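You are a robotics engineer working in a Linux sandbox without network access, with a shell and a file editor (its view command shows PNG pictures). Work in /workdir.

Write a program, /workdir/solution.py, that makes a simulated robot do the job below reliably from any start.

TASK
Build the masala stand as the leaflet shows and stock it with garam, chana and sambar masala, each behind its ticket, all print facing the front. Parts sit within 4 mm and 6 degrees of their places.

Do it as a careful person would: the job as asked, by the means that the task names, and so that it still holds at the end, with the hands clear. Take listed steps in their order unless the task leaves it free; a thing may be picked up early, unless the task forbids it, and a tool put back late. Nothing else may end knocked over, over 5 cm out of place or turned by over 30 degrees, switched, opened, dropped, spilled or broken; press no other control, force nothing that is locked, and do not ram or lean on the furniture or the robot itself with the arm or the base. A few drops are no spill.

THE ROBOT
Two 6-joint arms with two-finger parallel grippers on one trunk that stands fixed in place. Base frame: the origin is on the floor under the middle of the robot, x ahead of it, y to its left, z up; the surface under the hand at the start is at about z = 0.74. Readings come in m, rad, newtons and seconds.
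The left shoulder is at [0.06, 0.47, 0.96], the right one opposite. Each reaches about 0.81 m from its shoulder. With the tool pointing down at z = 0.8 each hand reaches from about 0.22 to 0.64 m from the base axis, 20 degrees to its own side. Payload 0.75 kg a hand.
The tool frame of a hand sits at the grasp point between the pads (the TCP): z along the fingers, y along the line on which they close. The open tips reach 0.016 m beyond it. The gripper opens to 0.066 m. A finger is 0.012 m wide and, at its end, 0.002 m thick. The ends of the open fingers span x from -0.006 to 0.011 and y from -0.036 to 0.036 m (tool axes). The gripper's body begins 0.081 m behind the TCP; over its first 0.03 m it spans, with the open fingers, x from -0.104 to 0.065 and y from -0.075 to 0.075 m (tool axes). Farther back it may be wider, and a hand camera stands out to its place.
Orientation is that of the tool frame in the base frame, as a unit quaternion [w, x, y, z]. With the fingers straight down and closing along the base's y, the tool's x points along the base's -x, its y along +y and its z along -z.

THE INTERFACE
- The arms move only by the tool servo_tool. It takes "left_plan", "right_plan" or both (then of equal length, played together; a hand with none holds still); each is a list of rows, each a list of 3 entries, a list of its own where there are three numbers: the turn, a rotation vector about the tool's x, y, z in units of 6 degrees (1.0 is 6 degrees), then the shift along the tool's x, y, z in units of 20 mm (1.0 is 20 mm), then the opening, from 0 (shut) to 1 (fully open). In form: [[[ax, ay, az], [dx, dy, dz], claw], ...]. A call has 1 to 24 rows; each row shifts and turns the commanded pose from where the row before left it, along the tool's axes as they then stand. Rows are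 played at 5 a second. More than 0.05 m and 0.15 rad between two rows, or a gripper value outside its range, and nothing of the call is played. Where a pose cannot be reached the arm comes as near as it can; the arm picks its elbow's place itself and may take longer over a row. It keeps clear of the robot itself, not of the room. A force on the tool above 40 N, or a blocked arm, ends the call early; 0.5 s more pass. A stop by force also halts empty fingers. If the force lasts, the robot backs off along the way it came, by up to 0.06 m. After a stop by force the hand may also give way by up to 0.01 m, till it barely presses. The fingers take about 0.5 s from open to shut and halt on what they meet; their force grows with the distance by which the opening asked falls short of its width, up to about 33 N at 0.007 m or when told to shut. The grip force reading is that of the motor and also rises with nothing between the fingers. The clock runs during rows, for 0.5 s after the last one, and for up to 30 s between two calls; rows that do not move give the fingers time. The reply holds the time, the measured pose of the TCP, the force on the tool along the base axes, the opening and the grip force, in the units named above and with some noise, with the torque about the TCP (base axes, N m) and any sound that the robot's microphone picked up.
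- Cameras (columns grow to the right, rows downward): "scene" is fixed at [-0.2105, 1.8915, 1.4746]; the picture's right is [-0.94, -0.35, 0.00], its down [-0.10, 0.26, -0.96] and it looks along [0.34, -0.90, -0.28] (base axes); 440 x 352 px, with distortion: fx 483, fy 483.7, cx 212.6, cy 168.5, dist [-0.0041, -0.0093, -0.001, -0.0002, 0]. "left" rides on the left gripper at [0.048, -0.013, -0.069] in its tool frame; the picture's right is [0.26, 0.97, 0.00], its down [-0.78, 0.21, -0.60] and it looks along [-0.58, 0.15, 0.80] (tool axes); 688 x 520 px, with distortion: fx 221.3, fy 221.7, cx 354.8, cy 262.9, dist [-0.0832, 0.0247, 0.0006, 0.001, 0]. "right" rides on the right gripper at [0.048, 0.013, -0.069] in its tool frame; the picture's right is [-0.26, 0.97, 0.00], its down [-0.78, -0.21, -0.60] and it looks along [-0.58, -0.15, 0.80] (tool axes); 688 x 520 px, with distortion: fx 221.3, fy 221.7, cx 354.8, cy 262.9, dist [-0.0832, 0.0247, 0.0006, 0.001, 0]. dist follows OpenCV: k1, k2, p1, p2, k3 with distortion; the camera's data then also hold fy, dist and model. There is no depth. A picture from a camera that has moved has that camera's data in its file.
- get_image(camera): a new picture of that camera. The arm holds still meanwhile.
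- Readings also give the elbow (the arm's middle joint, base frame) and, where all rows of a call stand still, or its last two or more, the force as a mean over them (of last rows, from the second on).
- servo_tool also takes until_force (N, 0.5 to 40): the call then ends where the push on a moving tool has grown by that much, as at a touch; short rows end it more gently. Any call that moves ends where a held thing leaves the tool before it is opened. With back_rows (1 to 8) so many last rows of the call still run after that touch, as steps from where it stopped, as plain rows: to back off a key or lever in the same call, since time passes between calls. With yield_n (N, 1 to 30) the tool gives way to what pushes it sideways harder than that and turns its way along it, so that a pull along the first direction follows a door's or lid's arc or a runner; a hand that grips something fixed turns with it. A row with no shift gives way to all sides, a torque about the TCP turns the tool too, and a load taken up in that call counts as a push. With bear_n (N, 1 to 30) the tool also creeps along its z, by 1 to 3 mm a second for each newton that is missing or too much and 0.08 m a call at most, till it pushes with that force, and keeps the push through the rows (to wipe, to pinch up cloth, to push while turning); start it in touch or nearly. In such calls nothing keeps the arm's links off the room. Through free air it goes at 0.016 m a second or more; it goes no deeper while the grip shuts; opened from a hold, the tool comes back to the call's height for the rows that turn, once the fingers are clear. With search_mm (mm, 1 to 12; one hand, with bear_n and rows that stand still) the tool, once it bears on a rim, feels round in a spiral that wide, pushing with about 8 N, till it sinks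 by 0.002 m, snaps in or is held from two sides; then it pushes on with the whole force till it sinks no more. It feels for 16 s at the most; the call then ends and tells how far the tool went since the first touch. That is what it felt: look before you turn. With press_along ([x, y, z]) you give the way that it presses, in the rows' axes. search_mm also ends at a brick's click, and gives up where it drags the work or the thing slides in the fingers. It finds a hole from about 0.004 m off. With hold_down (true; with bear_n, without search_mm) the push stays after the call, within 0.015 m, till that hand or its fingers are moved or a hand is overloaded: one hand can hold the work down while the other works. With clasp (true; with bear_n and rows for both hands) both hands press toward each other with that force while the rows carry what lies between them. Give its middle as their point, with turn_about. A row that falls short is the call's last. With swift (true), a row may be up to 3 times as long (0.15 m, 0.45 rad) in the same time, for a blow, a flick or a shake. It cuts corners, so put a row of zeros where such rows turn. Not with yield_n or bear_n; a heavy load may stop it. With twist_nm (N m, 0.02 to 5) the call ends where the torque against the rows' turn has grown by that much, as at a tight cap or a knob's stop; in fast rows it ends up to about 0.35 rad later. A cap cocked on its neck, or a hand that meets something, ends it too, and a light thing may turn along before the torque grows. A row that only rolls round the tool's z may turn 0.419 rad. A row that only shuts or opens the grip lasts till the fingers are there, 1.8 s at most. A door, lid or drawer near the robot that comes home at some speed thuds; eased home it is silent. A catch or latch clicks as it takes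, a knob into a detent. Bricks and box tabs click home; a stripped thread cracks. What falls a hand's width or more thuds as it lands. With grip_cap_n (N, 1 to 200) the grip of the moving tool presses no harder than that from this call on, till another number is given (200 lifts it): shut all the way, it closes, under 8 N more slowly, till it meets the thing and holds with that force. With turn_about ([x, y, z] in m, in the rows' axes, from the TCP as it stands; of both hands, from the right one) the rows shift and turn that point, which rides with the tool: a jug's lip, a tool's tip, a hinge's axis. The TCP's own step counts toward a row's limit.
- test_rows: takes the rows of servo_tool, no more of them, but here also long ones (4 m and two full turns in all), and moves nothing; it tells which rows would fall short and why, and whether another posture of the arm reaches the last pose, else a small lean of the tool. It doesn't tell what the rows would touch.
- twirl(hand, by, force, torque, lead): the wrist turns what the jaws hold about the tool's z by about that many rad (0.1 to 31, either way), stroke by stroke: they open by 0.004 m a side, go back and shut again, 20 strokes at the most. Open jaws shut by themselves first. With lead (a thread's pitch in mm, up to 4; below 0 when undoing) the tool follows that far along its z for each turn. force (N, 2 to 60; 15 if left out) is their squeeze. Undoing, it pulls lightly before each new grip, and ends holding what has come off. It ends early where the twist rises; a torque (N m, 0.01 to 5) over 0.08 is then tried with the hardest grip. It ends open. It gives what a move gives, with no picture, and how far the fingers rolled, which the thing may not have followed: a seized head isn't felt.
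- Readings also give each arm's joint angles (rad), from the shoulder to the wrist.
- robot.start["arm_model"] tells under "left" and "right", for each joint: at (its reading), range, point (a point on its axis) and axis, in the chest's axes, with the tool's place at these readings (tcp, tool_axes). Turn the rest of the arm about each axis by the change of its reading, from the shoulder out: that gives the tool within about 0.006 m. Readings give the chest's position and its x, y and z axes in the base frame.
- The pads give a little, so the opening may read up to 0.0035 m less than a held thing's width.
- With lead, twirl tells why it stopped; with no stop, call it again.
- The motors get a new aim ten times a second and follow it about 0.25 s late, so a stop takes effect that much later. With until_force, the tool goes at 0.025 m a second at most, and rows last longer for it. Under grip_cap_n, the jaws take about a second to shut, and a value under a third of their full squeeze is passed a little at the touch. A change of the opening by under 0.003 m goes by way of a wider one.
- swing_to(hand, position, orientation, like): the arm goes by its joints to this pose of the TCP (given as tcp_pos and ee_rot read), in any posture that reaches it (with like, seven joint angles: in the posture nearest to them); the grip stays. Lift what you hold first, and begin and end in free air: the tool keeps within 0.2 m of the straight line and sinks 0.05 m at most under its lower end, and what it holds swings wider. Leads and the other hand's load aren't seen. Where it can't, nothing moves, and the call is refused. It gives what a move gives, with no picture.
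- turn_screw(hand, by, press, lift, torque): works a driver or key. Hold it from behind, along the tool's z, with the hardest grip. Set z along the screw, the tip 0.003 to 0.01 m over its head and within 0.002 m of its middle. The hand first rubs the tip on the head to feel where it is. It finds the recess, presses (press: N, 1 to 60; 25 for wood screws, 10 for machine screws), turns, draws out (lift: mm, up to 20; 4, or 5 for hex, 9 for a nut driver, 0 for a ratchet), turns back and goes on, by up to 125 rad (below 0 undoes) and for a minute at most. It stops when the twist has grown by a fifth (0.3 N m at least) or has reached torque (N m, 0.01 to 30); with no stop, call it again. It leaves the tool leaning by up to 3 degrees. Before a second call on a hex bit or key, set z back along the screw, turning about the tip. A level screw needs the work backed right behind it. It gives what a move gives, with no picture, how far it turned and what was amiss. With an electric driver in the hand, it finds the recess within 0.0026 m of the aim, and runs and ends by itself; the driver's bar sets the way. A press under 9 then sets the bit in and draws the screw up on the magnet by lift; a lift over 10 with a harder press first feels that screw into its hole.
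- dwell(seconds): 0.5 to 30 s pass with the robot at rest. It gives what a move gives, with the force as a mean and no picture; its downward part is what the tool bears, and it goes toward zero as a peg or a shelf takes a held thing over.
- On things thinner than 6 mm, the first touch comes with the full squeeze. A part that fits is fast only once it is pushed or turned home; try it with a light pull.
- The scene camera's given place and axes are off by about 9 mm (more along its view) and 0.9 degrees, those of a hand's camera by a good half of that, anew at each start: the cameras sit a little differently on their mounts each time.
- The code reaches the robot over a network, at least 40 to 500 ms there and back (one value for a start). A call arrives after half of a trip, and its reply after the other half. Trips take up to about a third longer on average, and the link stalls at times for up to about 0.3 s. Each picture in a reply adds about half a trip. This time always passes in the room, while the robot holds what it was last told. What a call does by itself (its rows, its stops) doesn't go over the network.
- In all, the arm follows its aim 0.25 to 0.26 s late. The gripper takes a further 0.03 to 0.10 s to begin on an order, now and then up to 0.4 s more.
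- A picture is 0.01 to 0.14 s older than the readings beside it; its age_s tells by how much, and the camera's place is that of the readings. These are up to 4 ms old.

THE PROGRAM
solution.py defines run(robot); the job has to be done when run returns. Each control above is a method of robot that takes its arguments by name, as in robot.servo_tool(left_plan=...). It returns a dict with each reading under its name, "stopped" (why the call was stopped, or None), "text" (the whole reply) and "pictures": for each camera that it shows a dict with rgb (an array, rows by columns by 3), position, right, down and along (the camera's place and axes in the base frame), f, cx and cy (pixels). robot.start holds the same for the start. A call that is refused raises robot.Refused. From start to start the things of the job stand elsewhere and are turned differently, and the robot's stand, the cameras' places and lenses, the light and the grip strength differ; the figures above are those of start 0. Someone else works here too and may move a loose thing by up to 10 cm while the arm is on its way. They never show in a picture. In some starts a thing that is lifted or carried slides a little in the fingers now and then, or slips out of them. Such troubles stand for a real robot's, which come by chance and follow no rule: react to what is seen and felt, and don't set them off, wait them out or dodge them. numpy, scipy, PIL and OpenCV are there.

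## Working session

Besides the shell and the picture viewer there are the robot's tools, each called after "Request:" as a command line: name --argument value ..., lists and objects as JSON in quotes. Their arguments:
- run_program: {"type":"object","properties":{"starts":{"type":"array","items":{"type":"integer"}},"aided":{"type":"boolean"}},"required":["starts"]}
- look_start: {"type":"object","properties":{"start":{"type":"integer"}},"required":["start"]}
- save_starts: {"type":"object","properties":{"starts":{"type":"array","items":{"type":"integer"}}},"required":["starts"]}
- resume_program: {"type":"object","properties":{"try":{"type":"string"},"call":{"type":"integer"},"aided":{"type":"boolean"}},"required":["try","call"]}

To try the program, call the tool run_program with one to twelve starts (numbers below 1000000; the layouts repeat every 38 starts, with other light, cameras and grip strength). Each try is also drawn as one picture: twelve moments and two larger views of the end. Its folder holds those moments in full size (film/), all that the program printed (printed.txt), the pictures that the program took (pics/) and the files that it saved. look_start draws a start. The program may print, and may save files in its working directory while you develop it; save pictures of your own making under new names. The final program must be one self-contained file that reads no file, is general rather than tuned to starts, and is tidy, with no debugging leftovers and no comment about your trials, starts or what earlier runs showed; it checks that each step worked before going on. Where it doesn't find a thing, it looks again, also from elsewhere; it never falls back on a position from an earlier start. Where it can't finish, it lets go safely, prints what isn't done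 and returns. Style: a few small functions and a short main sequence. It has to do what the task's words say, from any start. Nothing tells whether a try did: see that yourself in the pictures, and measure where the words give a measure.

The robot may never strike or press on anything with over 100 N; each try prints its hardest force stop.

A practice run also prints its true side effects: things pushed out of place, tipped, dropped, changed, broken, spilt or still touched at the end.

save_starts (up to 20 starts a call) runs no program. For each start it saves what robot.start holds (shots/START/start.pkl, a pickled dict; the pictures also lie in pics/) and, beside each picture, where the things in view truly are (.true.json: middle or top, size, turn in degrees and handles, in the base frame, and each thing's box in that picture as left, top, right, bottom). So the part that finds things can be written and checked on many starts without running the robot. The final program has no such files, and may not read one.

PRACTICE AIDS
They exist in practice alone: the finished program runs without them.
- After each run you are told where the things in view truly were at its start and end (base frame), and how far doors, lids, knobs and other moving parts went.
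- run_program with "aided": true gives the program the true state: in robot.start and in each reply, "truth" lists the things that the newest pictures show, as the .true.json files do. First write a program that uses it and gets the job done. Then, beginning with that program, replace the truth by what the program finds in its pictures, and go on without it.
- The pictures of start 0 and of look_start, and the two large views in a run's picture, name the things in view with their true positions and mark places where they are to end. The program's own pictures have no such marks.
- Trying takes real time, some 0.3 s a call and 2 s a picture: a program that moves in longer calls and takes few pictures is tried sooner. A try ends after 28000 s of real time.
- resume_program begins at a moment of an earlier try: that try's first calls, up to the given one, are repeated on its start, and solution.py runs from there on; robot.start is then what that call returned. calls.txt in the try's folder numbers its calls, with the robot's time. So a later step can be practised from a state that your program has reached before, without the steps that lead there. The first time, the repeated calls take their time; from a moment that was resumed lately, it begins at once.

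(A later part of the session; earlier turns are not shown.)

```bash
cd /workdir; cat src/g_*.py src/h_*.py src/i_*.py
```

```text
# ---------------------------------------------------------------- moving a hand

FULL_WIDTH = 0.066
FRICTION = np.array([1.5, 8.5, 6, 1.5, 2, 2.5]) * 0.001
SAG = np.array([0, 1.15, 0.6, 0, 3, 0]) * 0.001
LOAD_FRICTION = np.array([0, 1.15, 0, 0, 0, 0]) * 0.001
FOREARM_SHAPE = Shape(brick(80, 80, 330, z=-300))
FINGER = np.array([(-2, 0, 16), (8, 0, 16), (-2, 2.5, 16), (8, 2.5, 16), (-27, 6, -50), (29, 6, -50), (-27, 22, -50), (29, 22, -50),
                   (-20, 32, -42), (23, 32, -42), (-20, 7, -81), (20, 7, -81), (-20, 32, -81), (20, 32, -81)]) * MM


@functools.cache
def hand_shape(width_mm):
    body = [block((-30, 27), (-75, 75), (-115, -81)), block((-35, 35), (-38, 38), (-200, -115)),
            prism((-24, 24), (-27, -115), (-27, -150), (-105, -150), (-105, -97)),
            prism((-26, 26), (27, -81), (27, -105), (66, -105), (68, -78), (56, -62), (40, -72))]
    return Shape(*both_fingers(FINGER, width_mm * MM), *body)


def bounds(shape, pose):
    middle, half = apply(pose, (shape.high + shape.low) / 2), np.abs(pose[:3, :3]) @ (shape.high - shape.low) / 2
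    return middle - half, middle + half


def gap_from(points, shape, reach):
    points = points[((points > shape.low - reach) & (points < shape.high + reach)).all(1)]
    return shape.gaps(points).min(initial=reach)


class Obstacles:
    """Things as they stand now, ready for distance checks."""

    def __init__(self, things):
        self.solids = [(thing.shape, inv(thing.pose)) for thing in things]
        self.low, self.high = np.swapaxes([bounds(thing.shape, thing.pose) for thing in things], 0, 1)

    def gap(self, solids, reach=0.03):
        """The least distance to the given shapes at their poses, up to reach; below zero where they overlap."""
        least = reach
        for shape, pose in solids:
            low, high = bounds(shape, pose)
            for k in np.flatnonzero(((low - least < self.high) & (high + least > self.low)).all(1)):
                other, back = self.solids[k]
                least = min(least, gap_from(apply(back @ pose, shape.edges[0][::2]), other, least),
                            gap_from(apply(inv(back @ pose), other.edges[0][::2]), shape, least))
                if least < 0:
                    return least
        return least


class Hand(Arm):
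    """An arm that can be moved, with what it holds."""

    def __init__(self, robot, name, side):
        super().__init__(name, side)
        self.robot, self.opening, self.held = robot, FULL_WIDTH, None
        self.way, self.drift = np.zeros(6), np.eye(4)
        self.read(robot.start)
        self.order = self.forward(self.q)

    @property
    def pose(self):
        return self.drift @ self.true_pose(self.q)

    def read(self, reply):
        pose = shift(*reply[self.name + "_tcp_pos"])
        pose[:3, :3] = Rotation.from_quat(np.roll(reply[self.name + "_ee_rot"], -1)).as_matrix()
        self.q, self.width = self.backward(pose), reply[self.name + "_grip_width"]
        self.force, self.reply = np.array(reply[self.name + "_wrist_force"]), reply

    def look(self):
        view = View(self, self.robot.get_image(camera=self.name)["pictures"][self.name], self.width)
        self.q, view.drift = view.q, self.drift
        view.place()
        self.view = view
        return view

    def within_limits(self, q):
        return (q > JOINT_LOW).all() and (q < JOINT_HIGH).all()

    def solids(self, q, width, load=None):
        """The shapes of the hand, its forearm and its load, with their poses at these joint readings."""
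        _, wrist, tool = self.drift @ shift(*self.errors[6:9]) @ self.links(q + self.joint_errors(q, self.errors))
        return [(hand_shape(2 * round(width / MM / 2)), tool), (FOREARM_SHAPE, wrist)] + ([(load[0], tool @ load[1])] if load else [])

    def body(self):
        return [Thing(self.name, shape, pose) for shape, pose in self.solids(self.q, self.width)]

    def send(self, orders, **options):
        """Plays joint orders as rows; returns why it stopped early, or None."""
        poses = [self.order]
        for q in orders:
            poses += between(poses[-1], self.forward(q), 0.045, 0.14)
        steps = [to_vector(inv(a) @ b) for a, b in zip(poses, poses[1:])]
        rows = [[(s[3:] / (6 * DEG)).tolist(), (s[:3] / 0.02).tolist(), self.opening / FULL_WIDTH] for s in steps]
        for first in range(0, len(rows), 24):
            reply = self.robot.servo_tool(**{self.name + "_plan": rows[first:first + 24]}, **options)
            self.read(reply)
            if reply["stopped"]:
                self.order = self.forward(self.q)
                return reply["stopped"]
        self.order = poses[-1]

    def order_for(self, q):
        """The order that brings each joint to q against its weight and, the way it now moves, its friction."""
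        return q + self.way * FRICTION + (self.way * LOAD_FRICTION - SAG) * weight_torques(q)

    def follow(self, path, free=True, **options):
        """Moves through joint readings. In free air, where it ends up tells where its order really stands."""
        orders, last = [], self.q
        for q in path:
            self.way = np.where(np.abs(q - last) > np.minimum(FRICTION / 2, 0.0025), np.sign(q - last), self.way)
            orders.append(self.order_for(q))
            last = q
        stopped = self.send(orders + [orders[-1]] * (1 + (len(path) > 2)), **options)
        if free and not stopped:
            self.order = self.order @ from_vector(0.65 * to_vector(inv(self.order) @ self.forward(self.order_for(self.q))))
        return stopped

    def glide(self, goal, step=0.015, **options):
        """Moves the tool along a straight line."""
        return self.follow(self.solve(inv(self.drift) @ np.array(between(self.pose, goal, step))), **options)

    def grip(self, opening, **options):
        self.opening = opening
        return self.send([self.backward(self.order)] * 3, **options)

    def steps_to(self, start, end, length):
        """Joint readings on the even way from start to end, about so far apart at the tool."""
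        count = int(np.abs(end - start) @ (0.6, 0.6, 0.45, 0.25, 0.3, 0.25) / length / 1.5) + 1
        return list(start + np.outer(np.arange(1, count + 1) / count, end - start))

    def route(self, goal, obstacles):
        """A way through the joints from here to the goal that keeps clear of the obstacles."""
        load = self.held and (self.held.shape, self.held.local)
        gap = lambda q: obstacles.gap(self.solids(q, self.width, load))
        room = gap(self.q), gap(goal)

        def clear(path):
            for k in np.random.permutation(len(path)):
                least = min(0.025, room[0] - 0.002 + 0.002 * k, room[1] - 0.002 + 0.002 * (len(path) - 1 - k))
                if gap(path[k]) < least:
                    return False
            return True

        def raised(q, size):
            pose = self.true_pose(q)
            inward = (self.shoulder - pose[:3, 3]) * (1, 1, 0)
            return self.solve(shift(*size * (np.random.rand() * 1.5 * inward + np.random.randn(3) * 0.3 + (0, 0, 1))) @ pose)

        for attempt in range(300):
            size = min(0.02 * attempt, 0.3) * np.random.rand(3)
            stops = [self.q, raised(self.q, size[0]), raised((self.q + goal) / 2, size.mean() + size[2] / 2), raised(goal, size[1]), goal]
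            stops = stops if attempt else [self.q, goal]
            if all(map(self.within_limits, stops[1:-1])) and clear([q for a, b in zip(stops, stops[1:]) for q in self.steps_to(a, b, 0.015)]):
                return [q for a, b in zip(stops, stops[1:]) for q in self.steps_to(a, b, 0.04)]
        raise Trouble(f"the {self.name} hand finds no clear way")


# ---------------------------------------------------------------- the room and looking at it

WALL_VIEW = 0.55, 0.3, 1.2, 0, 65
REST = 0.30, 0.58, 1.15, 0, 0
SURVEY = [(0.30, 0.10, 1.06, 0, 0), (0.40, 0.16, 1.06, 75, 0), (0.47, 0.18, 1.06, -15, 10), (0.56, 0.36, 1.08, 0, 12),
          (0.54, 0.62, 1.08, -50, 5), (0.42, 0.44, 1.08, 0, -5), (0.30, 0.40, 1.08, 0, -5)]


class Room:
    """Both hands and everything that has been found."""

    def __init__(self, robot):
        self.hands = [Hand(robot, "left", 1), Hand(robot, "right", -1)]
        self.things = []
        self.base = self.table = None
        self.fixtures = [Thing("table", Shape(brick(900, 1900, 40, x=600, z=-40)), shift(z=TABLE)),
                         Thing("mast", Shape(brick(300, 130, 900, x=-70)), shift(z=TABLE))]

    def named(self, *names):
        return [thing for thing in self.things if thing.name in names]

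    def other(self, hand):
        return self.hands[hand is self.hands[0]]

    def obstacles(self, hand, without=(), alone=False):
        """All that a hand must keep clear of; alone, without the other arm."""
        things = [thing for thing in self.things if thing.carrier is not hand and thing not in without]
        return Obstacles(self.fixtures + things + ([] if alone else self.other(hand).body()))

    def travel(self, hand, q):
        """Takes a hand to these joint readings, after moving the other one out of its way."""
        other = self.other(hand)
        load = hand.held and (hand.held.shape, hand.held.local)
        near = Obstacles(other.body())
        if not other.held and min(near.gap(hand.solids(step, hand.width, load), 0.06) for step in hand.steps_to(hand.q, q, 0.05)) < 0.06:
            self.rest(other)
        stopped = hand.follow(hand.route(q, self.obstacles(hand)))
        hand.drift = np.eye(4)
        return stopped

    def stance(self, hand, x, y, z, heading, tilt):
        return hand.solve(aim(x, y * hand.side, z, heading * hand.side, tilt))

    def rest(self, hand):
        hand.follow(hand.route(self.stance(hand, *REST), self.obstacles(hand)))
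        hand.drift = np.eye(4)


def viewpoint(hand, point, bearing, slope, distance, roll):
    """Joint readings at which the camera sees the point in the clear part of its picture, or None.

    It looks along the bearing (from the shoulder's), so far from straight down and rolled about its line of sight."""
    bearing += np.arctan2(*(point - hand.shoulder)[1::-1]) / DEG
    pose = aim(*point, bearing, slope, roll) @ shift(z=-distance) @ turn(1, 12 * DEG) @ shift(*-hand.mount[:3, 3])
    q = hand.solve(pose)
    return q if hand.within_limits(q) else None


def calibrate_cameras(room):
    """Sees the fingers against the wall, to learn where each camera sits and what white is to it."""
    for hand in room.hands[::-1]:
        for lift in (0, 0.06, -0.04):
            room.travel(hand, room.stance(hand, *np.add(WALL_VIEW, (0, 0, lift, 0, 200 * abs(lift)))))
            views = []
            for opening in (FULL_WIDTH, 0.02):
                hand.grip(opening)
                views.append(hand.look())
            hand.mount, fit = fit_mount(hand, views)
            if fit > 0.7:
                break
        else:
            raise Trouble(f"the {hand.name} camera does not show the fingers")
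        hand.white = np.float32(np.median(views[0].rgb[20:150].reshape(-1, 3), 0))
        hand.grip(0.002)


def base_views(room, hand, point):
    """Pictures of the base from differing postures of the arm."""
    views = []
    for bearing, steep, roll in ((0, 10, 0), (30, 20, 60), (-30, 20, -60), (0, 45, -30), (-15, 30, 80)):
        options = itertools.product(range(steep, 66, 5), np.arange(0.26, 0.62, 0.03))
        for slope, distance in sorted(options, key=lambda option: option[1] + option[0] * 0.004):
            q = viewpoint(hand, point, bearing * hand.side, slope, distance, roll * hand.side)
            if q is not None and hand.true_pose(q)[2, 3] > 1.0:
                room.travel(hand, q)
                views.append(hand.look())
                break
    return views


def rough_base(views):
    """The middle of the broad maroon patch, and the way its sides run."""
    patch = cv2.GaussianBlur(votes(views, "maroon", 0.05), (0, 0), 2) > 0.6
    patch = cv2.morphologyEx(np.uint8(patch), cv2.MORPH_OPEN, cv2.getStructuringElement(cv2.MORPH_ELLIPSE, (25, 25)))
    if not patch.any():
        raise Trouble("the base is not to be seen")
    outline = max(cv2.findContours(patch, cv2.RETR_LIST, cv2.CHAIN_APPROX_SIMPLE)[0], key=cv2.contourArea)
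    (column, row), _, angle = cv2.minAreaRect(outline)
    return planar(GRID_X[0] + row * CELL, GRID_Y[0] + column * CELL, -angle * DEG)


def calibrate_arms(room, views):
    """Finds the base, and from the way it shows in many pictures, the errors of both arms."""
    pose = rough_base(views)
    base = Thing("base", BASE, pose)
    close = [view for hand in room.hands for view in base_views(room, hand, pose[:3, 3] + (0, 0, 0.04))]
    turns = np.array([-9, -6, -3, 0, 3, 6, 9]) * DEG
    for view, quarter in itertools.product(close, range(4)):
        fit, shown = lock_on(base, view, turns + quarter * np.pi / 2)
        if fit > 0.72:
            break
    base.local = planar(*shown[:2, 3], yaw_of(shown))
    locked = []
    for view in close:
        fit, shown = lock_on(base, view, turns)
        if fit > 0.72:
            view.slack = to_vector(inv(view.camera) @ base.pose @ inv(shown) @ view.camera)
            view.place()
            locked.append(view)
    if any(sum(view.arm is hand for view in locked) < 2 for hand in room.hands):
        raise Trouble("the base could not be measured")
    adjust(locked, {base: ON_TABLE}, radii=(3, 3, 2, 2, 1.5), arms=room.hands)
    for view in views + close:
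        view.place()
    room.things.append(base)
    return close


def survey(room):
    """Looks over the whole table and lists what stands on it."""
    calibrate_cameras(room)
    views = []
    for hand in room.hands:
        for stance in SURVEY:
            room.travel(hand, room.stance(hand, *stance))
            views.append(hand.look())
    views += calibrate_arms(room, views)
    for kind, count in {"other": 2, **dict.fromkeys(LANES, 3), "sign": 1, "rail": 1, **dict.fromkeys(RACKED, 1)}.items():
        discover(views, kind, room.things, count)
    adjust(views, {thing: FIXED if thing.carrier else ON_TABLE for thing in room.things}, radii=(3, 2, 1.5), arms=room.hands)
    return views


# ---------------------------------------------------------------- choosing grasps

PAD = shift(0.003, 0, 0.010)
BACK_OFF = shift(z=-0.05)
# Where on its broad face a part may be pinched (x and z in mm), and what speaks against that point.
PINCHES = {BOX: [(0, 95, 0), (-22, 95, 0.2), (22, 95, 0.2), (-25, 60, 0.6), (25, 60, 0.6), (-22, 15, 1), (22, 15, 1)],
           DIVIDER: [(62, 97, 0.1), (35, 86, 0), (5, 75, 0.6), (-35, 60, 1.2), (70, 50, 1.5), (-70, 30, 2), (0, 15, 1)],
           TICKET: [(0, 32, 0), (-16, 32, 0.6), (16, 32, 0.6), (-19, 12, 1), (19, 12, 1)],
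           POST: [(0, 172, 0), (0, 140, 0.3), (0, 90, 0.8)],
           RAIL: [(0, 16, 0), (-20, 16, 0.8), (20, 16, 0.8), (0, 6, 1)],
           SIGN: [(0, 54, 0), (-20, 54, 1), (20, 54, 1), (0, 16, 1)]}
TILTS = (0, 10, 20, 28, 35, 40, 45, 52, 60, 75, 90, 110, 135, 160)
MEETINGS = np.array([planar(x, y, yaw * DEG, z) @ turn(1, lean * DEG) for x in (0.28, 0.38) for y in (-0.12, 0, 0.12)
                     for z in (1.08, 1.16) for yaw in range(0, 360, 30) for lean in (0, -30, 30)])
LEAN_COST = 2 * np.abs(MEETINGS[:, 2, 0])
HANDOVER_COST = 3
ASKEW = (0, 10, -10, 20, -20, 28, -28, 35, -35)


def thickness(shape):
    return shape.high[1] - shape.low[1]


def pinch(x, z, tilt, flip):
    """The tool's pose on a part, with the pads at this point of its broad face."""
    return shift(x * MM, 0, z * MM) @ turn(1, (180 - tilt) * DEG) @ turn(2, flip * np.pi) @ inv(PAD)


def open_hand(shape, spare=0.024):
    return hand_shape(2 * round((thickness(shape) + spare) / MM / 2))


@functools.cache
def grasps_on(shape):
    """All tool poses at which the hand can hold a part, and what speaks against each."""
    part, found = Obstacles([Thing("part", shape, np.eye(4))]), []
    tilts = {sign * tilt for tilt in TILTS for sign in (1, -1)}
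    for (x, z, cost), tilt, flip, quarter in itertools.product(PINCHES[shape], sorted(tilts), (0, 1), range(1 + (shape is POST))):
        pose = turn(2, quarter * np.pi / 2) @ pinch(x, z, tilt, flip)
        inside = shape.gaps(apply(pose @ PAD, [(0, 0.4 * thickness(shape), -0.03)])).min() < 0
        if part.gap([(open_hand(shape), pose)]) > 0.006:
            found.append((pose, cost + abs(tilt) / 90 + inside))
    return tuple(map(np.array, zip(*found)))


class Station:
    """A pose at which a part is taken up or set down, to be reached from so far above."""

    def __init__(self, room, thing, pose, rise=0.04, askew=0):
        self.shape, self.pose, self.rise, self.askew = thing.shape, pose, rise, askew
        self.offset = PAD @ turn(0, askew * DEG) @ shift(z=abs(askew) * 0.1 * MM) @ inv(PAD)
        self.others = [other for other in room.things if other is not thing]
        self.obstacles = Obstacles(room.fixtures + self.others + [thing] * bool(askew))

    def strain(self, hand, grasps, spare=1.0):
        tools = self.pose @ grasps @ self.offset
        return hand.strain(np.array([tools, shift(z=self.rise) @ tools, tools @ BACK_OFF]), spare).max(0) + abs(self.askew) / 3

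    def opening(self, grasp, least=0.003):
        """How wide the fingers can open here; 0 where the hand has no room."""
        tool = shift(z=0.009 * (self.shape is RAIL and self.pose[2, 3] > TABLE + 0.01)) @ self.pose @ grasp @ self.offset
        if self.askew and Obstacles(self.others).gap([(self.shape, tool @ inv(grasp))]) < 0.004:
            return 0
        for spare in (0.028,) if self.askew else (0.024, 0.012):
            if all(self.obstacles.gap([(open_hand(self.shape, spare), pose)], 0.01) > least for pose in (tool, tool @ BACK_OFF)):
                return thickness(self.shape) + spare
        return 0


def meeting(room, thing, holds):
    """The best pose in the air at which both hands can have the part in these grasps, or None."""
    middle = shift(*-np.mean([(grasp @ PAD)[:3, 3] for grasp in holds.values()], 0))
    poses = MEETINGS @ middle
    costs = LEAN_COST + sum(hand.strain(np.array([poses @ grasp, poses @ grasp @ BACK_OFF])).max(0) for hand, grasp in holds.items())
    around = Obstacles(room.fixtures + [other for other in room.things if other is not thing])
    for k in np.argsort(costs)[:min(12, np.isfinite(costs).sum())]:
        left, right = (hand.solids(hand.solve(poses[k] @ holds[hand]), thickness(thing.shape) + 0.024) for hand in room.hands)
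        if Obstacles([Thing("hand", *solid) for solid in left]).gap(right, 0.01) < 0.007:
            return None
        if around.gap([*left, *right, (thing.shape, poses[k])], 0.04) >= 0.04:
            return poses[k]


def handover_costs(room, grasps):
    """For each grasp of the left hand and each of the right one, what it costs to pass the part between them."""
    pads = (grasps @ PAD)[:, :3, 3]
    poses = MEETINGS[:, None] @ np.array([shift(*-pad) for pad in pads]) @ grasps
    left, right = (np.float32(hand.strain(poses, 1.5) + LEAN_COST[:, None] / 2) for hand in room.hands)
    costs = np.array([(row[:, None] + right).min(0) for row in left.T]) + HANDOVER_COST
    backs = (grasps @ shift(z=-0.09))[:, :3, 3]
    apart = lambda points: np.linalg.norm(points[:, None] - points, axis=2)
    return np.where((apart(pads) > 0.025) & (apart(backs) > 0.125), costs + 0.2 / (apart(backs) + 0.01), np.inf)


Plan = collections.namedtuple("Plan", "cost thing source chain target")


def plan(room, thing, targets, handovers=2):
    """The cheapest chain of hands and grasps that takes a part from where it is to one of the target stations."""
    grasps, own = grasps_on(thing.shape)
    if thing.carrier in room.hands:
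        grasps, own, sources = np.r_[grasps, [inv(thing.local)]], np.r_[own, 0], [None]
        held = np.arange(len(grasps)) == len(grasps) - 1
        starts = np.array([[np.where(held & (thing.carrier is hand), 0, np.inf) for hand in room.hands]])
    else:
        sources = [Station(room, thing, thing.pose, askew=askew) for askew in (ASKEW if thing.shape is BOX else [0])]
        held = np.zeros(len(grasps), bool)
        starts = np.array([[source.strain(hand, grasps) + own / 2 for hand in room.hands] for source in sources])
    ends = np.array([[target.strain(hand, grasps, np.where(held, 0.4, 1)[:, None]) + own for hand in room.hands] for target in targets])
    passes = handover_costs(room, grasps) + (own[:, None] + own) / 2 if handovers else None
    fits = functools.cache(lambda station, k: station.opening(grasps[k], 0.001 if held[k] else 0.003))
    while True:
        values = [ends.min(0)]
        for _ in range(handovers):
            values.append(np.array([(passes + values[-1][1]).min(1), (passes.T + values[-1][0]).min(1)]))
        totals = starts.min(0) + values
        count, side, k = np.unravel_index(totals.argmin(), totals.shape)
        if np.isinf(totals.min()):
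            return Plan(np.inf, thing, None, [], None)
        chain, first = [(side, k)], starts[:, side, k].argmin()
        for value in values[:count][::-1]:
            side, k = 1 - side, ((passes.T if side else passes)[k] + value[1 - side]).argmin()
            chain.append((side, k))
        best = ends[:, side, k].argmin()
        pairs = [dict(pair) for pair in zip(chain, chain[1:])]
        if not fits(targets[best], k):
            ends[best, :, k] = np.inf
        elif sources[first] and not fits(sources[first], chain[0][1]):
            starts[first, :, chain[0][1]] = np.inf
        elif bad := next((pair for pair in pairs if meeting(room, thing, {room.hands[i]: grasps[pair[i]] for i in pair}) is None), None):
            passes[bad[0], bad[1]] = np.inf
        else:
            return Plan(totals.min(), thing, sources[first], [(room.hands[side], grasps[k]) for side, k in chain], targets[best])
```

```bash
cd /workdir; cat src/j_*.py src/k_*.py src/l_*.py src/y_*.py
```

```text
# ---------------------------------------------------------------- the stand, and where it can be built

class Seat:
    """The place of one part on the base (mm), and how it goes in.

    It is brought from rise above, meets the stand at depth, is held back by lead till then and let go at drop."""

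    def __init__(self, name, shape, x, y, z, depth, rise, yaw=0, lead=0, drop=0, bearers=()):
        self.name, self.shape, self.bearers, self.part = name, shape, bearers, None
        self.depth, self.rise, self.lead, self.drop = np.array([depth, rise, lead, drop]) * MM
        self.local = planar(x * MM, y * MM, yaw * DEG, z * MM)

    def nearest(self, base, pose):
        return max(self.poses(base), key=lambda own: own[:3, 0] @ pose[:3, 0])

    def goal(self, base, pose):
        """Where a part that is near this pose has to go, given how the parts that bear it really sit."""
        own = self.nearest(base, pose)
        if not self.bearers:
            return own
        ends = apply(base.pose @ self.local, np.outer((-0.75, 0.75), (self.shape.high[0], 0, 0)) + (0, 0, self.depth))
        moved = np.array([apply(seat.part.pose @ inv(seat.nearest(base, seat.part.pose)), end) for seat, end in zip(self.bearers, ends)])
        twist = np.angle(complex(*(moved[1] - moved[0])[:2]) / complex(*(ends[1] - ends[0])[:2]))
        return shift(*(moved - ends).mean(0)[:2]) @ own @ turn(2, twist)

    def poses(self, base):
        """The poses that fill this seat equally well."""
        ways = {RAIL: 2, POST: 4}.get(self.shape, 1)
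        return [base.pose @ self.local @ turn(2, 2 * np.pi * k / ways) for k in range(ways)]

    def stations(self, room, thing):
        return [Station(room, thing, pose, self.rise) for pose in self.poses(room.base)]

    def wrists(self):
        """Where, seen from the base, a wrist may be that holds the part over this seat."""
        x, z, _ = PINCHES[self.shape][0]
        tilt = 20 if self.shape is RAIL else 38
        tools = [turn(2, quarter * np.pi / 2 * (self.shape is POST)) @ pinch(x, z, sign * tilt, 0) for sign in (1, -1) for quarter in (0, 1)]
        return (shift(z=self.rise) @ self.local @ np.array(tools) @ shift(z=-HAND))[:, :3, 3]


def leaflet_steps():
    """The seats of each step, in the leaflet's order."""
    rail = Seat("rail", RAIL, 0, -106, 16, 12, 35, drop=5)
    posts = [Seat("post", POST, x, 105, 55, 25, 45) for x in (-115, 115)]
    return [[Seat("divider", DIVIDER, x, 2, 12, 68, 85, yaw=90, lead=-3) for x in SLOTS],
            [rail],
            [Seat(name + " ticket", TICKET, x, -106, 22, 14, 30, bearers=(rail, rail)) for name, x in LANES.items()],
            *[[Seat(name, BOX, x, y, z, 8, 70) for name, x in LANES.items()] for y, z in ((-53.5, 22), (4.5, 47), (62, 72))],
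            posts,
            [Seat("sign", SIGN, 0, 105, 225, 15, 35, bearers=posts)]]


def foresee(room, steps, thing, place):
    """The stations at which a part will be put on the stand, once the base is at this place."""
    later = copy.copy(room)
    later.base = Thing("base", BASE, planar(*place))
    later.things = [later.base]
    for step in steps:
        for seat in step:
            if seat.name == thing.name:
                return seat.stations(later, thing)
        later.things += [Thing(seat.name, seat.shape, seat.local, later.base) for seat in step]


def farthest(room, seat, places):
    """How far the nearer arm must stretch to fill a seat, with the base at each of these places (x, y, yaw)."""
    wrists = seat.wrists()
    flat = (places[:, 0] + 1j * places[:, 1])[:, None] + np.exp(1j * places[:, 2:]) * (wrists[:, 0] + 1j * wrists[:, 1])
    return np.min([np.hypot(np.abs(flat - complex(*hand.shoulder[:2])), wrists[:, 2] + TABLE - hand.shoulder[2]) for hand in room.hands], (0, 2))


def place_of(pose):
    return np.r_[pose[:2, 3], yaw_of(pose)]


# Walls of the base that can be pinched: x, y and z of their tops, their thickness (mm), and the way they run.
WALLS = [(x, y, z, width, 0) for x in (-112, -70, -22, 22, 70, 112) for y, z, width in ((-83, 30, 14), (-24.5, 55, 13), (33.5, 80, 13))]
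WALLS += [(x, 103, 80, 38, 0) for x in (-85, -22, 22, 85)]
WALLS += [(x, y, z, 18.6, 90) for x in (-150.7, 150.7) for y, z in ((-58, 30), (2, 55), (62, 80))]
MOVABLE = {"sign": 0.003, "rail": 0.003, **dict.fromkeys(LANES, 0.012)}
EASY_REACH = 0.555


def dragged(place, grip, moves, steps=12):
    """The places that the base passes through as its grip point is drawn along each of the moves."""
    point, yaw = complex(*place[:2]) + np.exp(1j * place[2]) * grip, np.full(len(moves), place[2])
    places = []
    for k in range(1, steps + 1):
        yaw = yaw + (np.conj(np.exp(1j * yaw) * grip) * moves / steps).imag / (0.2 ** 2 + abs(grip) ** 2)
        middle = point + moves * k / steps - np.exp(1j * yaw) * grip
        places.append(np.c_[middle.real, middle.imag, yaw])
    return np.array(places)


def base_gap(places, thing):
    """How near the base comes to a thing on the table, at each of these places."""
    low, high = thing.shape.low, thing.shape.high
    xs, ys = (np.linspace(low[k], high[k], int((high[k] - low[k]) / 0.02) + 2) for k in (0, 1))
    outline = apply(thing.pose, [(x, y, 0) for x in xs for y in ys if x in xs[[0, -1]] or y in ys[[0, -1]]])
    local = np.complex64(outline[:, 0] + 1j * outline[:, 1] - (places[..., :1] + 1j * places[..., 1:2])) * np.exp(-1j * places[..., 2:])
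    return np.maximum(np.abs(local.real) - BASE.high[0], np.abs(local.imag) - BASE.high[1]).min(-1)


def rate_pulls(room, seats, wall, movable):
    """Rates straight pulls at one wall: for each, the stretch that is left plus its drawbacks, its move and its way."""
    here = place_of(room.base.pose)
    moves = np.array([complex(x, y) for x in np.arange(-0.33, 0.01, 0.01) for y in np.arange(-0.1, 0.101, 0.01)])
    ways = dragged(here, complex(*wall[:2]) * MM, moves)
    stretch = np.max([farthest(room, seat, ways[-1]) for seat in seats], 0)
    front = ways[-1, :, 0] - np.abs(np.c_[np.cos(ways[-1, :, 2]), np.sin(ways[-1, :, 2])]) @ BASE.high[:2]
    keep = (front > room.table.pose[0, 3] + TABLE_TOP.low[0]) & (stretch < max(farthest(room, seat, here[None])[0] for seat in seats) + 1e-6)
    moves, ways, costs = moves[keep], ways[:, keep], np.maximum(stretch[keep], EASY_REACH) + 0.05 * stretch[keep] + 0.01 * np.abs(moves[keep])
    for thing in room.things:
        now = base_gap(here, thing)
        if thing is not room.base and not thing.carrier and now < 0.2:
            gaps = base_gap(ways, thing).min(0)
            crowding = np.where(gaps < min(0.006, now - 0.002), np.inf, 0.4 * (min(0.025, now) - gaps).clip(0))
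            costs += np.minimum(crowding, movable.get(thing.name, np.inf))
    return costs, moves, ways


def wall_grasps(wall):
    x, y, z, _, yaw = wall
    seat = planar(x * MM, y * MM, yaw * DEG, z * MM)
    return np.array([seat @ pinch(0, abs(tilt) / 14 - 2, tilt, flip) for tilt in (-38, -28, -15, 0, 15, 28, 38) for flip in (0, 1)])


def choose_pull(room, seats):
    """The pull that best brings the base within reach: hand, wall, grasp, the base's way and what is in that way."""
    options = []
    for wall in WALLS:
        costs, _, ways = rate_pulls(room, seats, wall, MOVABLE)
        grasps = wall_grasps(wall)
        for k in np.argsort(costs)[:min(40, np.isfinite(costs).sum())]:
            poses = np.array([room.base.pose, shift(z=0.05) @ room.base.pose, planar(*ways[5, k]), planar(*ways[-1, k])])
            for hand in room.hands:
                strain = hand.strain(poses[:, None] @ grasps).max(0)
                options += [(costs[k] + 0.002 * strain[j], hand, wall, grasps[j], ways[:, k]) for j in np.flatnonzero(np.isfinite(strain))]
    for _, hand, wall, grasp, way in sorted(options, key=lambda option: option[0])[:300]:
        loose = [thing for thing in room.named(*MOVABLE) if base_gap(way, thing).min() < min(0.008, base_gap(place_of(room.base.pose), thing) - 0.002)]
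        around = room.obstacles(hand, [room.base, *loose], alone=True)
        shape = hand_shape(2 * round(wall[3] / 2) + 20)
        if Obstacles([room.base]).gap([(shape, shift(z=0.004) @ room.base.pose @ grasp)]) > 0 and \
                all(around.gap([(shape, pose @ grasp)]) > 0.008 for pose in [room.base.pose] + [planar(*place) for place in way]):
            return hand, wall, grasp, way, loose
    raise Trouble("the base cannot be pulled within reach")


def parking(room, thing, way, goals):
    """Free spots on the table, off the base's way, from which a part can be taken on to its goals; best first."""
    low, high = thing.shape.low, thing.shape.high
    spots = np.array([planar(x, y, yaw * DEG) for x in np.arange(0.24, 0.7, 0.02) for y in np.arange(-0.8, 0.8, 0.015) for yaw in range(0, 180, 15)])
    outline = np.array([(x, y, 0, 1) for x in np.linspace(low[0], high[0], int(high[0] / 0.015) + 2) for y in (low[1], high[1])]).T
    points = np.swapaxes(spots @ outline, 1, 2)
    gaps = 0.01 + (TABLE_TOP.high[:2] - np.abs(points @ inv(room.table.pose).T)[..., :2]).min((1, 2))
    others = [(other.shape, other.pose) for other in room.things if other is not thing and not other.carrier]
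    for shape, pose in others + [(BASE, planar(*place)) for place in way[::-3]]:
        local = (points @ inv(pose).T)[..., :2]
        gaps = np.minimum(gaps, np.maximum(local - shape.high[:2], shape.low[:2] - local).max(2).min(1))
        spots, points, gaps = (values[gaps > 0.015] for values in (spots, points, gaps))
    best = np.argsort(-gaps.clip(0, 0.06) + 0.02 * np.abs(spots[:, 0, 3] - 0.42))[:600]
    spots, gaps = np.r_[spots[best], spots[best] @ turn(2, np.pi)], np.tile(gaps[best], 2)
    grasps, own = grasps_on(thing.shape)
    grasps = grasps[own < 0.8]
    here = Station(room, thing, thing.pose)
    blocked = [[0 if goal.opening(grasp) else np.inf for grasp in grasps] for goal in goals]
    there, onward = [], []
    for hand in room.hands:
        strain = hand.strain(spots[:, None] @ grasps)
        there.append((strain + here.strain(hand, grasps)).min(1))
        onward.append((strain + np.add([goal.strain(hand, grasps) for goal in goals], blocked).min(0)).min(1))
    costs = np.min(there, 0).clip(0, 8) + np.min(onward, 0).clip(0, 6) - 80 * gaps.clip(0, 0.06)
    return spots[np.argsort(costs)]


# ---------------------------------------------------------------- watching

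ADRIFT = spread(2.5, 2.5, 0.5, 0.5)
IN_GRIP = np.r_[0.003, 0.0005, 0.003, np.array([0.7, 3, 0.7]) * DEG]
IN_RACK = spread(0.5, 0.1, 0.7, 0.5)
IN_SEAT = spread(2, 2, 2, 1.5)
COARSE = (8, 6, 4, 3, 2, 1.5)


def observe(room, hands, spreads=None, landmarks=None):
    """Takes a picture with each hand and fits the hands, their loads and the named things; the landmarks stay put."""
    views = [hand.look() for hand in hands]
    scene = room.things + [part for hand in room.hands for part in hand.body()]
    if landmarks is None:
        landmarks = [thing for thing in room.things if thing.carrier not in room.hands and thing.name != "leaflet"
                     and any(np.linalg.norm(thing.pose[:3, 3] - view.camera[:3, 3]) < 0.6 for view in views)]
    loads = {hand.held: IN_GRIP for hand in hands if hand.held}
    hits = adjust(views, dict.fromkeys(landmarks, FIXED) | loads | (spreads or {}), scene, COARSE, ADRIFT)
    note("observe", views=views, room=room, hits=hits)
    return hits


def leeway(thing):
    """What may have shifted about a part that rests somewhere."""
    if not thing.carrier:
        return {thing: ON_TABLE}
    return {thing: IN_RACK} | leeway(thing.carrier)


def clearness(view, thing, scene):
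    """How well a view fixes the thing within the plane of its broad face."""
    points, ways = view.edge_points(thing, scene)
    if len(points) < 10:
        return 0
    rows = view.edge_rates(points, ways)[0] @ twist_map(thing.pose @ shift(z=0.02))[:, [0, 2, 4]] / (1, 1, thing.shape.high[0] + 0.03)
    return np.sqrt(np.linalg.eigvalsh(rows.T @ rows)[0].clip(0)) * MM


def witness(room, hand, thing, lowest):
    """Sends the other hand to where it sees the thing from the side, on its way down to the lowest pose."""
    other = room.other(hand)
    low = Thing(thing.name, thing.shape, lowest)
    later = [Thing("hand", *solid) for solid in hand.solids(hand.solve(lowest @ inv(thing.pose) @ hand.pose), hand.width)]
    scene = [each for each in room.things if each is not thing] + later
    around = Obstacles(room.fixtures + room.things + later + hand.body())
    point = apply(between(lowest, thing.pose, 1, 3)[0] @ shift(z=-0.02), thing.shape.high * (0, 0, 0.5))
    stances = [viewpoint(other, point, bearing, slope, distance, 0) for bearing in range(-75, 76, 25) for slope in (35, 50, 65) for distance in (0.22, 0.3, 0.4)]
    view, options = copy.copy(other.view), []
    view.drift, view.slack = np.eye(4), np.zeros(6)
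    for view.q in [other.q] + [q for q in stances if q is not None]:
        if around.gap(other.solids(view.q, other.width), 0.05) >= 0.05:
            view.place()
            options.append((min(clearness(view, low, scene), 2.5) - 0.1 * np.abs(view.q - other.q).max(), view.q))
    score, q = max(options, key=lambda option: option[0])
    note(f"witness {score:.2f} of {len(options)}")
    if q is not other.q:
        room.travel(other, q)


# ---------------------------------------------------------------- handling parts

def take(hand, thing):
    """Shuts the fingers on a part, which they bring into their middle."""
    hand.grip(0)
    if abs(hand.width + 0.001 - thickness(thing.shape)) > 0.003:
        raise Trouble(f"the fingers did not close on the {thing.name} (opening {hand.width / MM:.0f} mm)")
    local = inv(hand.pose) @ thing.pose
    if thing.shape is POST and abs(local[1, 0]) > abs(local[1, 1]):
        local = local @ turn(2, np.pi / 2)
    normal = local[:3, 1] * np.sign(local[1, 1])
    straight = PAD @ from_vector(np.r_[0, 0, 0, Rotation.align_vectors([(0, 1, 0)], [normal])[0].as_rotvec()]) @ inv(PAD) @ local
    thing.carrier, thing.local, hand.held = hand, shift(y=-straight[1, 3]) @ straight, thing


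def climb(room, hand, tool, load, least):
    """How far above this tool pose the hand gets its load clear of what is around, as far as it can reach up."""
    around = room.obstacles(hand, [load[0]], alone=True)
    rise = least
    while rise < 0.16 and around.gap([(load[0].shape, shift(z=rise) @ tool @ load[1])]) < 0.025 \
            and np.isfinite(hand.strain(shift(z=rise + 0.01) @ tool, 0.5)):
        rise += 0.01
    return rise


def pick(room, hand, thing, station, grasp):
    hand.grip(station.opening(grasp))
    tool = lambda: thing.pose @ grasp @ station.offset
    room.travel(hand, hand.solve(tool() @ BACK_OFF))
    hits = observe(room, [hand], leeway(thing))
    if share(hits[thing]) < 0.4:
        raise Trouble(f"the {thing.name} is not where it was")
    hand.glide(tool())
    hand.glide(tool())
    observe(room, [hand], leeway(thing))
    note("at grasp", error=to_vector(inv(tool()) @ hand.pose))
    take(hand, thing)
    hand.glide(shift(z=climb(room, hand, hand.pose, (thing, thing.local), station.rise)) @ hand.pose)


def carry(room, hand, station):
    thing = hand.held
    tool = station.pose @ inv(thing.local)
    room.travel(hand, hand.solve(shift(z=climb(room, hand, tool, (thing, thing.local), station.rise)) @ tool))


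def let_go(room, hand, opening, carrier):
    thing = hand.held
    thing.put(thing.pose, carrier)
    hand.grip(opening)
    hand.held = None
    hand.glide(hand.pose @ BACK_OFF)


def set_down(room, hand, station):
    """Stands the held part on the table."""
    thing = hand.held
    opening = station.opening(inv(thing.local), 0)
    carry(room, hand, station)
    observe(room, [hand])
    hand.glide(shift(z=0.015) @ station.pose @ inv(thing.local))
    hand.glide(shift(z=-0.004) @ station.pose @ inv(thing.local), 0.005, free=False)
    note("down", error=to_vector(inv(station.pose) @ thing.pose))
    let_go(room, hand, opening, None)
    thing.local = planar(*place_of(thing.pose))
    observe(room, [hand], leeway(thing))
    note("set", error=to_vector(inv(station.pose) @ thing.pose))


def hand_over(room, giver, grasp):
    """Passes the held part to the other hand, which takes it in this grasp."""
    thing, taker = giver.held, room.other(giver)
    pose = meeting(room, thing, {giver: inv(thing.local), taker: grasp})
    room.travel(giver, giver.solve(pose @ inv(thing.local)))
    observe(room, [giver])
    taker.grip(thickness(thing.shape) + 0.024)
    room.travel(taker, taker.solve(thing.pose @ grasp @ BACK_OFF))
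    for last in (BACK_OFF, np.eye(4), np.eye(4)):
        taker.glide(thing.pose @ grasp @ last)
        observe(room, [taker], landmarks=[thing])
        note("meet", error=to_vector(inv(thing.pose @ grasp @ last) @ taker.pose))
    take(taker, thing)
    giver.grip(thickness(thing.shape) + 0.024)
    giver.held = None
    giver.glide(giver.pose @ BACK_OFF)


def bring(room, things, stations):
    """Gets one of these parts into a hand that can set it on one of its stations; returns hand and station."""
    for _ in range(5):
        things = [thing for thing in things if thing.carrier in room.hands] or things
        best = min((plan(room, thing, stations(thing)) for thing in things), key=lambda option: option.cost)
        if not best.chain:
            break
        note("plan " + best.thing.name + " " + "".join(hand.name[0] for hand, _ in best.chain), chain=best.chain)
        hand, grasp = best.chain[0]
        if best.source:
            pick(room, hand, best.thing, best.source, grasp)
        elif len(best.chain) > 1:
            hand_over(room, hand, best.chain[1][1])
        else:
            return hand, best.target
    raise Trouble(f"no way is found to bring the {things[0].name}")


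def pull(room, hand, wall, grasp, way):
    """Pinches a wall of the base and slides the base along the way."""
    base = room.base
    hand.grip(wall[3] * MM + 0.02)
    room.travel(hand, hand.solve(shift(z=0.05) @ base.pose @ grasp))
    for height in (0.05, 0.012):
        hand.glide(shift(z=height) @ base.pose @ grasp)
        observe(room, [hand], leeway(base))
    hand.glide(shift(z=-0.004) @ base.pose @ grasp, 0.004, free=False)
    hand.grip(0)
    lag = np.zeros(3)
    for place in [*way[1::2], way[-1]]:
        goal = planar(*place) @ grasp
        start = hand.pose
        hand.glide(shift(*lag) @ shift(z=-0.003) @ goal, 0.006, free=False)
        base.local = planar(*place_of(hand.pose @ inv(start) @ base.pose))
        observe(room, [hand], leeway(base))
        note("pulled", error=to_vector(inv(planar(*place)) @ base.pose))
    hand.glide(hand.pose, free=False)
    hand.grip(wall[3] * MM + 0.02)
    hand.glide(shift(z=0.05) @ hand.pose)
    observe(room, [hand], leeway(base))


# ---------------------------------------------------------------- seating parts

def sweep(hand, goal, top, bottom, size):
    """Lowers the held part from one height over its goal to another, swaying it so that it finds its way in."""
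    phase = np.arange(1, 23) / 22 * 2 * np.pi
    sways = size * np.c_[0.8 * np.sin(phase), np.sin(3 * phase)]
    poses = [goal @ shift(x, y, z) @ inv(hand.held.local) for (x, y), z in zip(sways, np.interp(phase, (0, 1, 5), (top, top, bottom)))]
    hand.follow(hand.solve(inv(hand.drift) @ np.array(poses)), free=False)


def insert(room, hand, seat, station):
    thing, base = hand.held, room.base
    opening = station.opening(inv(thing.local), 0)
    goal = lambda height=0: seat.goal(base, thing.pose) @ shift(x=seat.lead * (height > seat.depth - 0.008))
    error = lambda: to_vector(inv(goal()) @ thing.pose)
    stand = [other for other in room.things if other.rides(base)]
    carry(room, hand, station)
    witness(room, hand, thing, station.pose)
    observe(room, room.hands, leeway(base))
    note("above", error=error())
    hand.glide(goal(1) @ shift(z=seat.depth + 0.006) @ inv(thing.local))
    observe(room, room.hands, landmarks=stand)
    note("hover", error=error())
    stuck = 0
    for _ in range(30):
        height = error()[2]
        if height < seat.drop + 0.002 or stuck > 5:
            break
        target = max(height - 0.009, seat.drop - 0.003)
        if stuck:
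            sweep(hand, goal(height), height + 0.001, height - 0.007, 0.002 + 0.0005 * stuck)
        else:
            hand.glide(goal(height) @ shift(z=target) @ inv(thing.local), 0.003, free=False)
        note("sweep" if stuck else "down", error=error())
        stuck = stuck + 1 if error()[2] > height - 0.004 else 0
        if stuck:
            observe(room, room.hands, landmarks=stand)
            note("stuck", error=error())
    let_go(room, hand, opening, base)
    observe(room, room.hands, {thing: IN_SEAT}, stand)
    seat.part = thing
    note("left", error=error())


def note(*words, **more):
    NOTE(*words, **more)


def NOTE(*words, **more):
    pass
```

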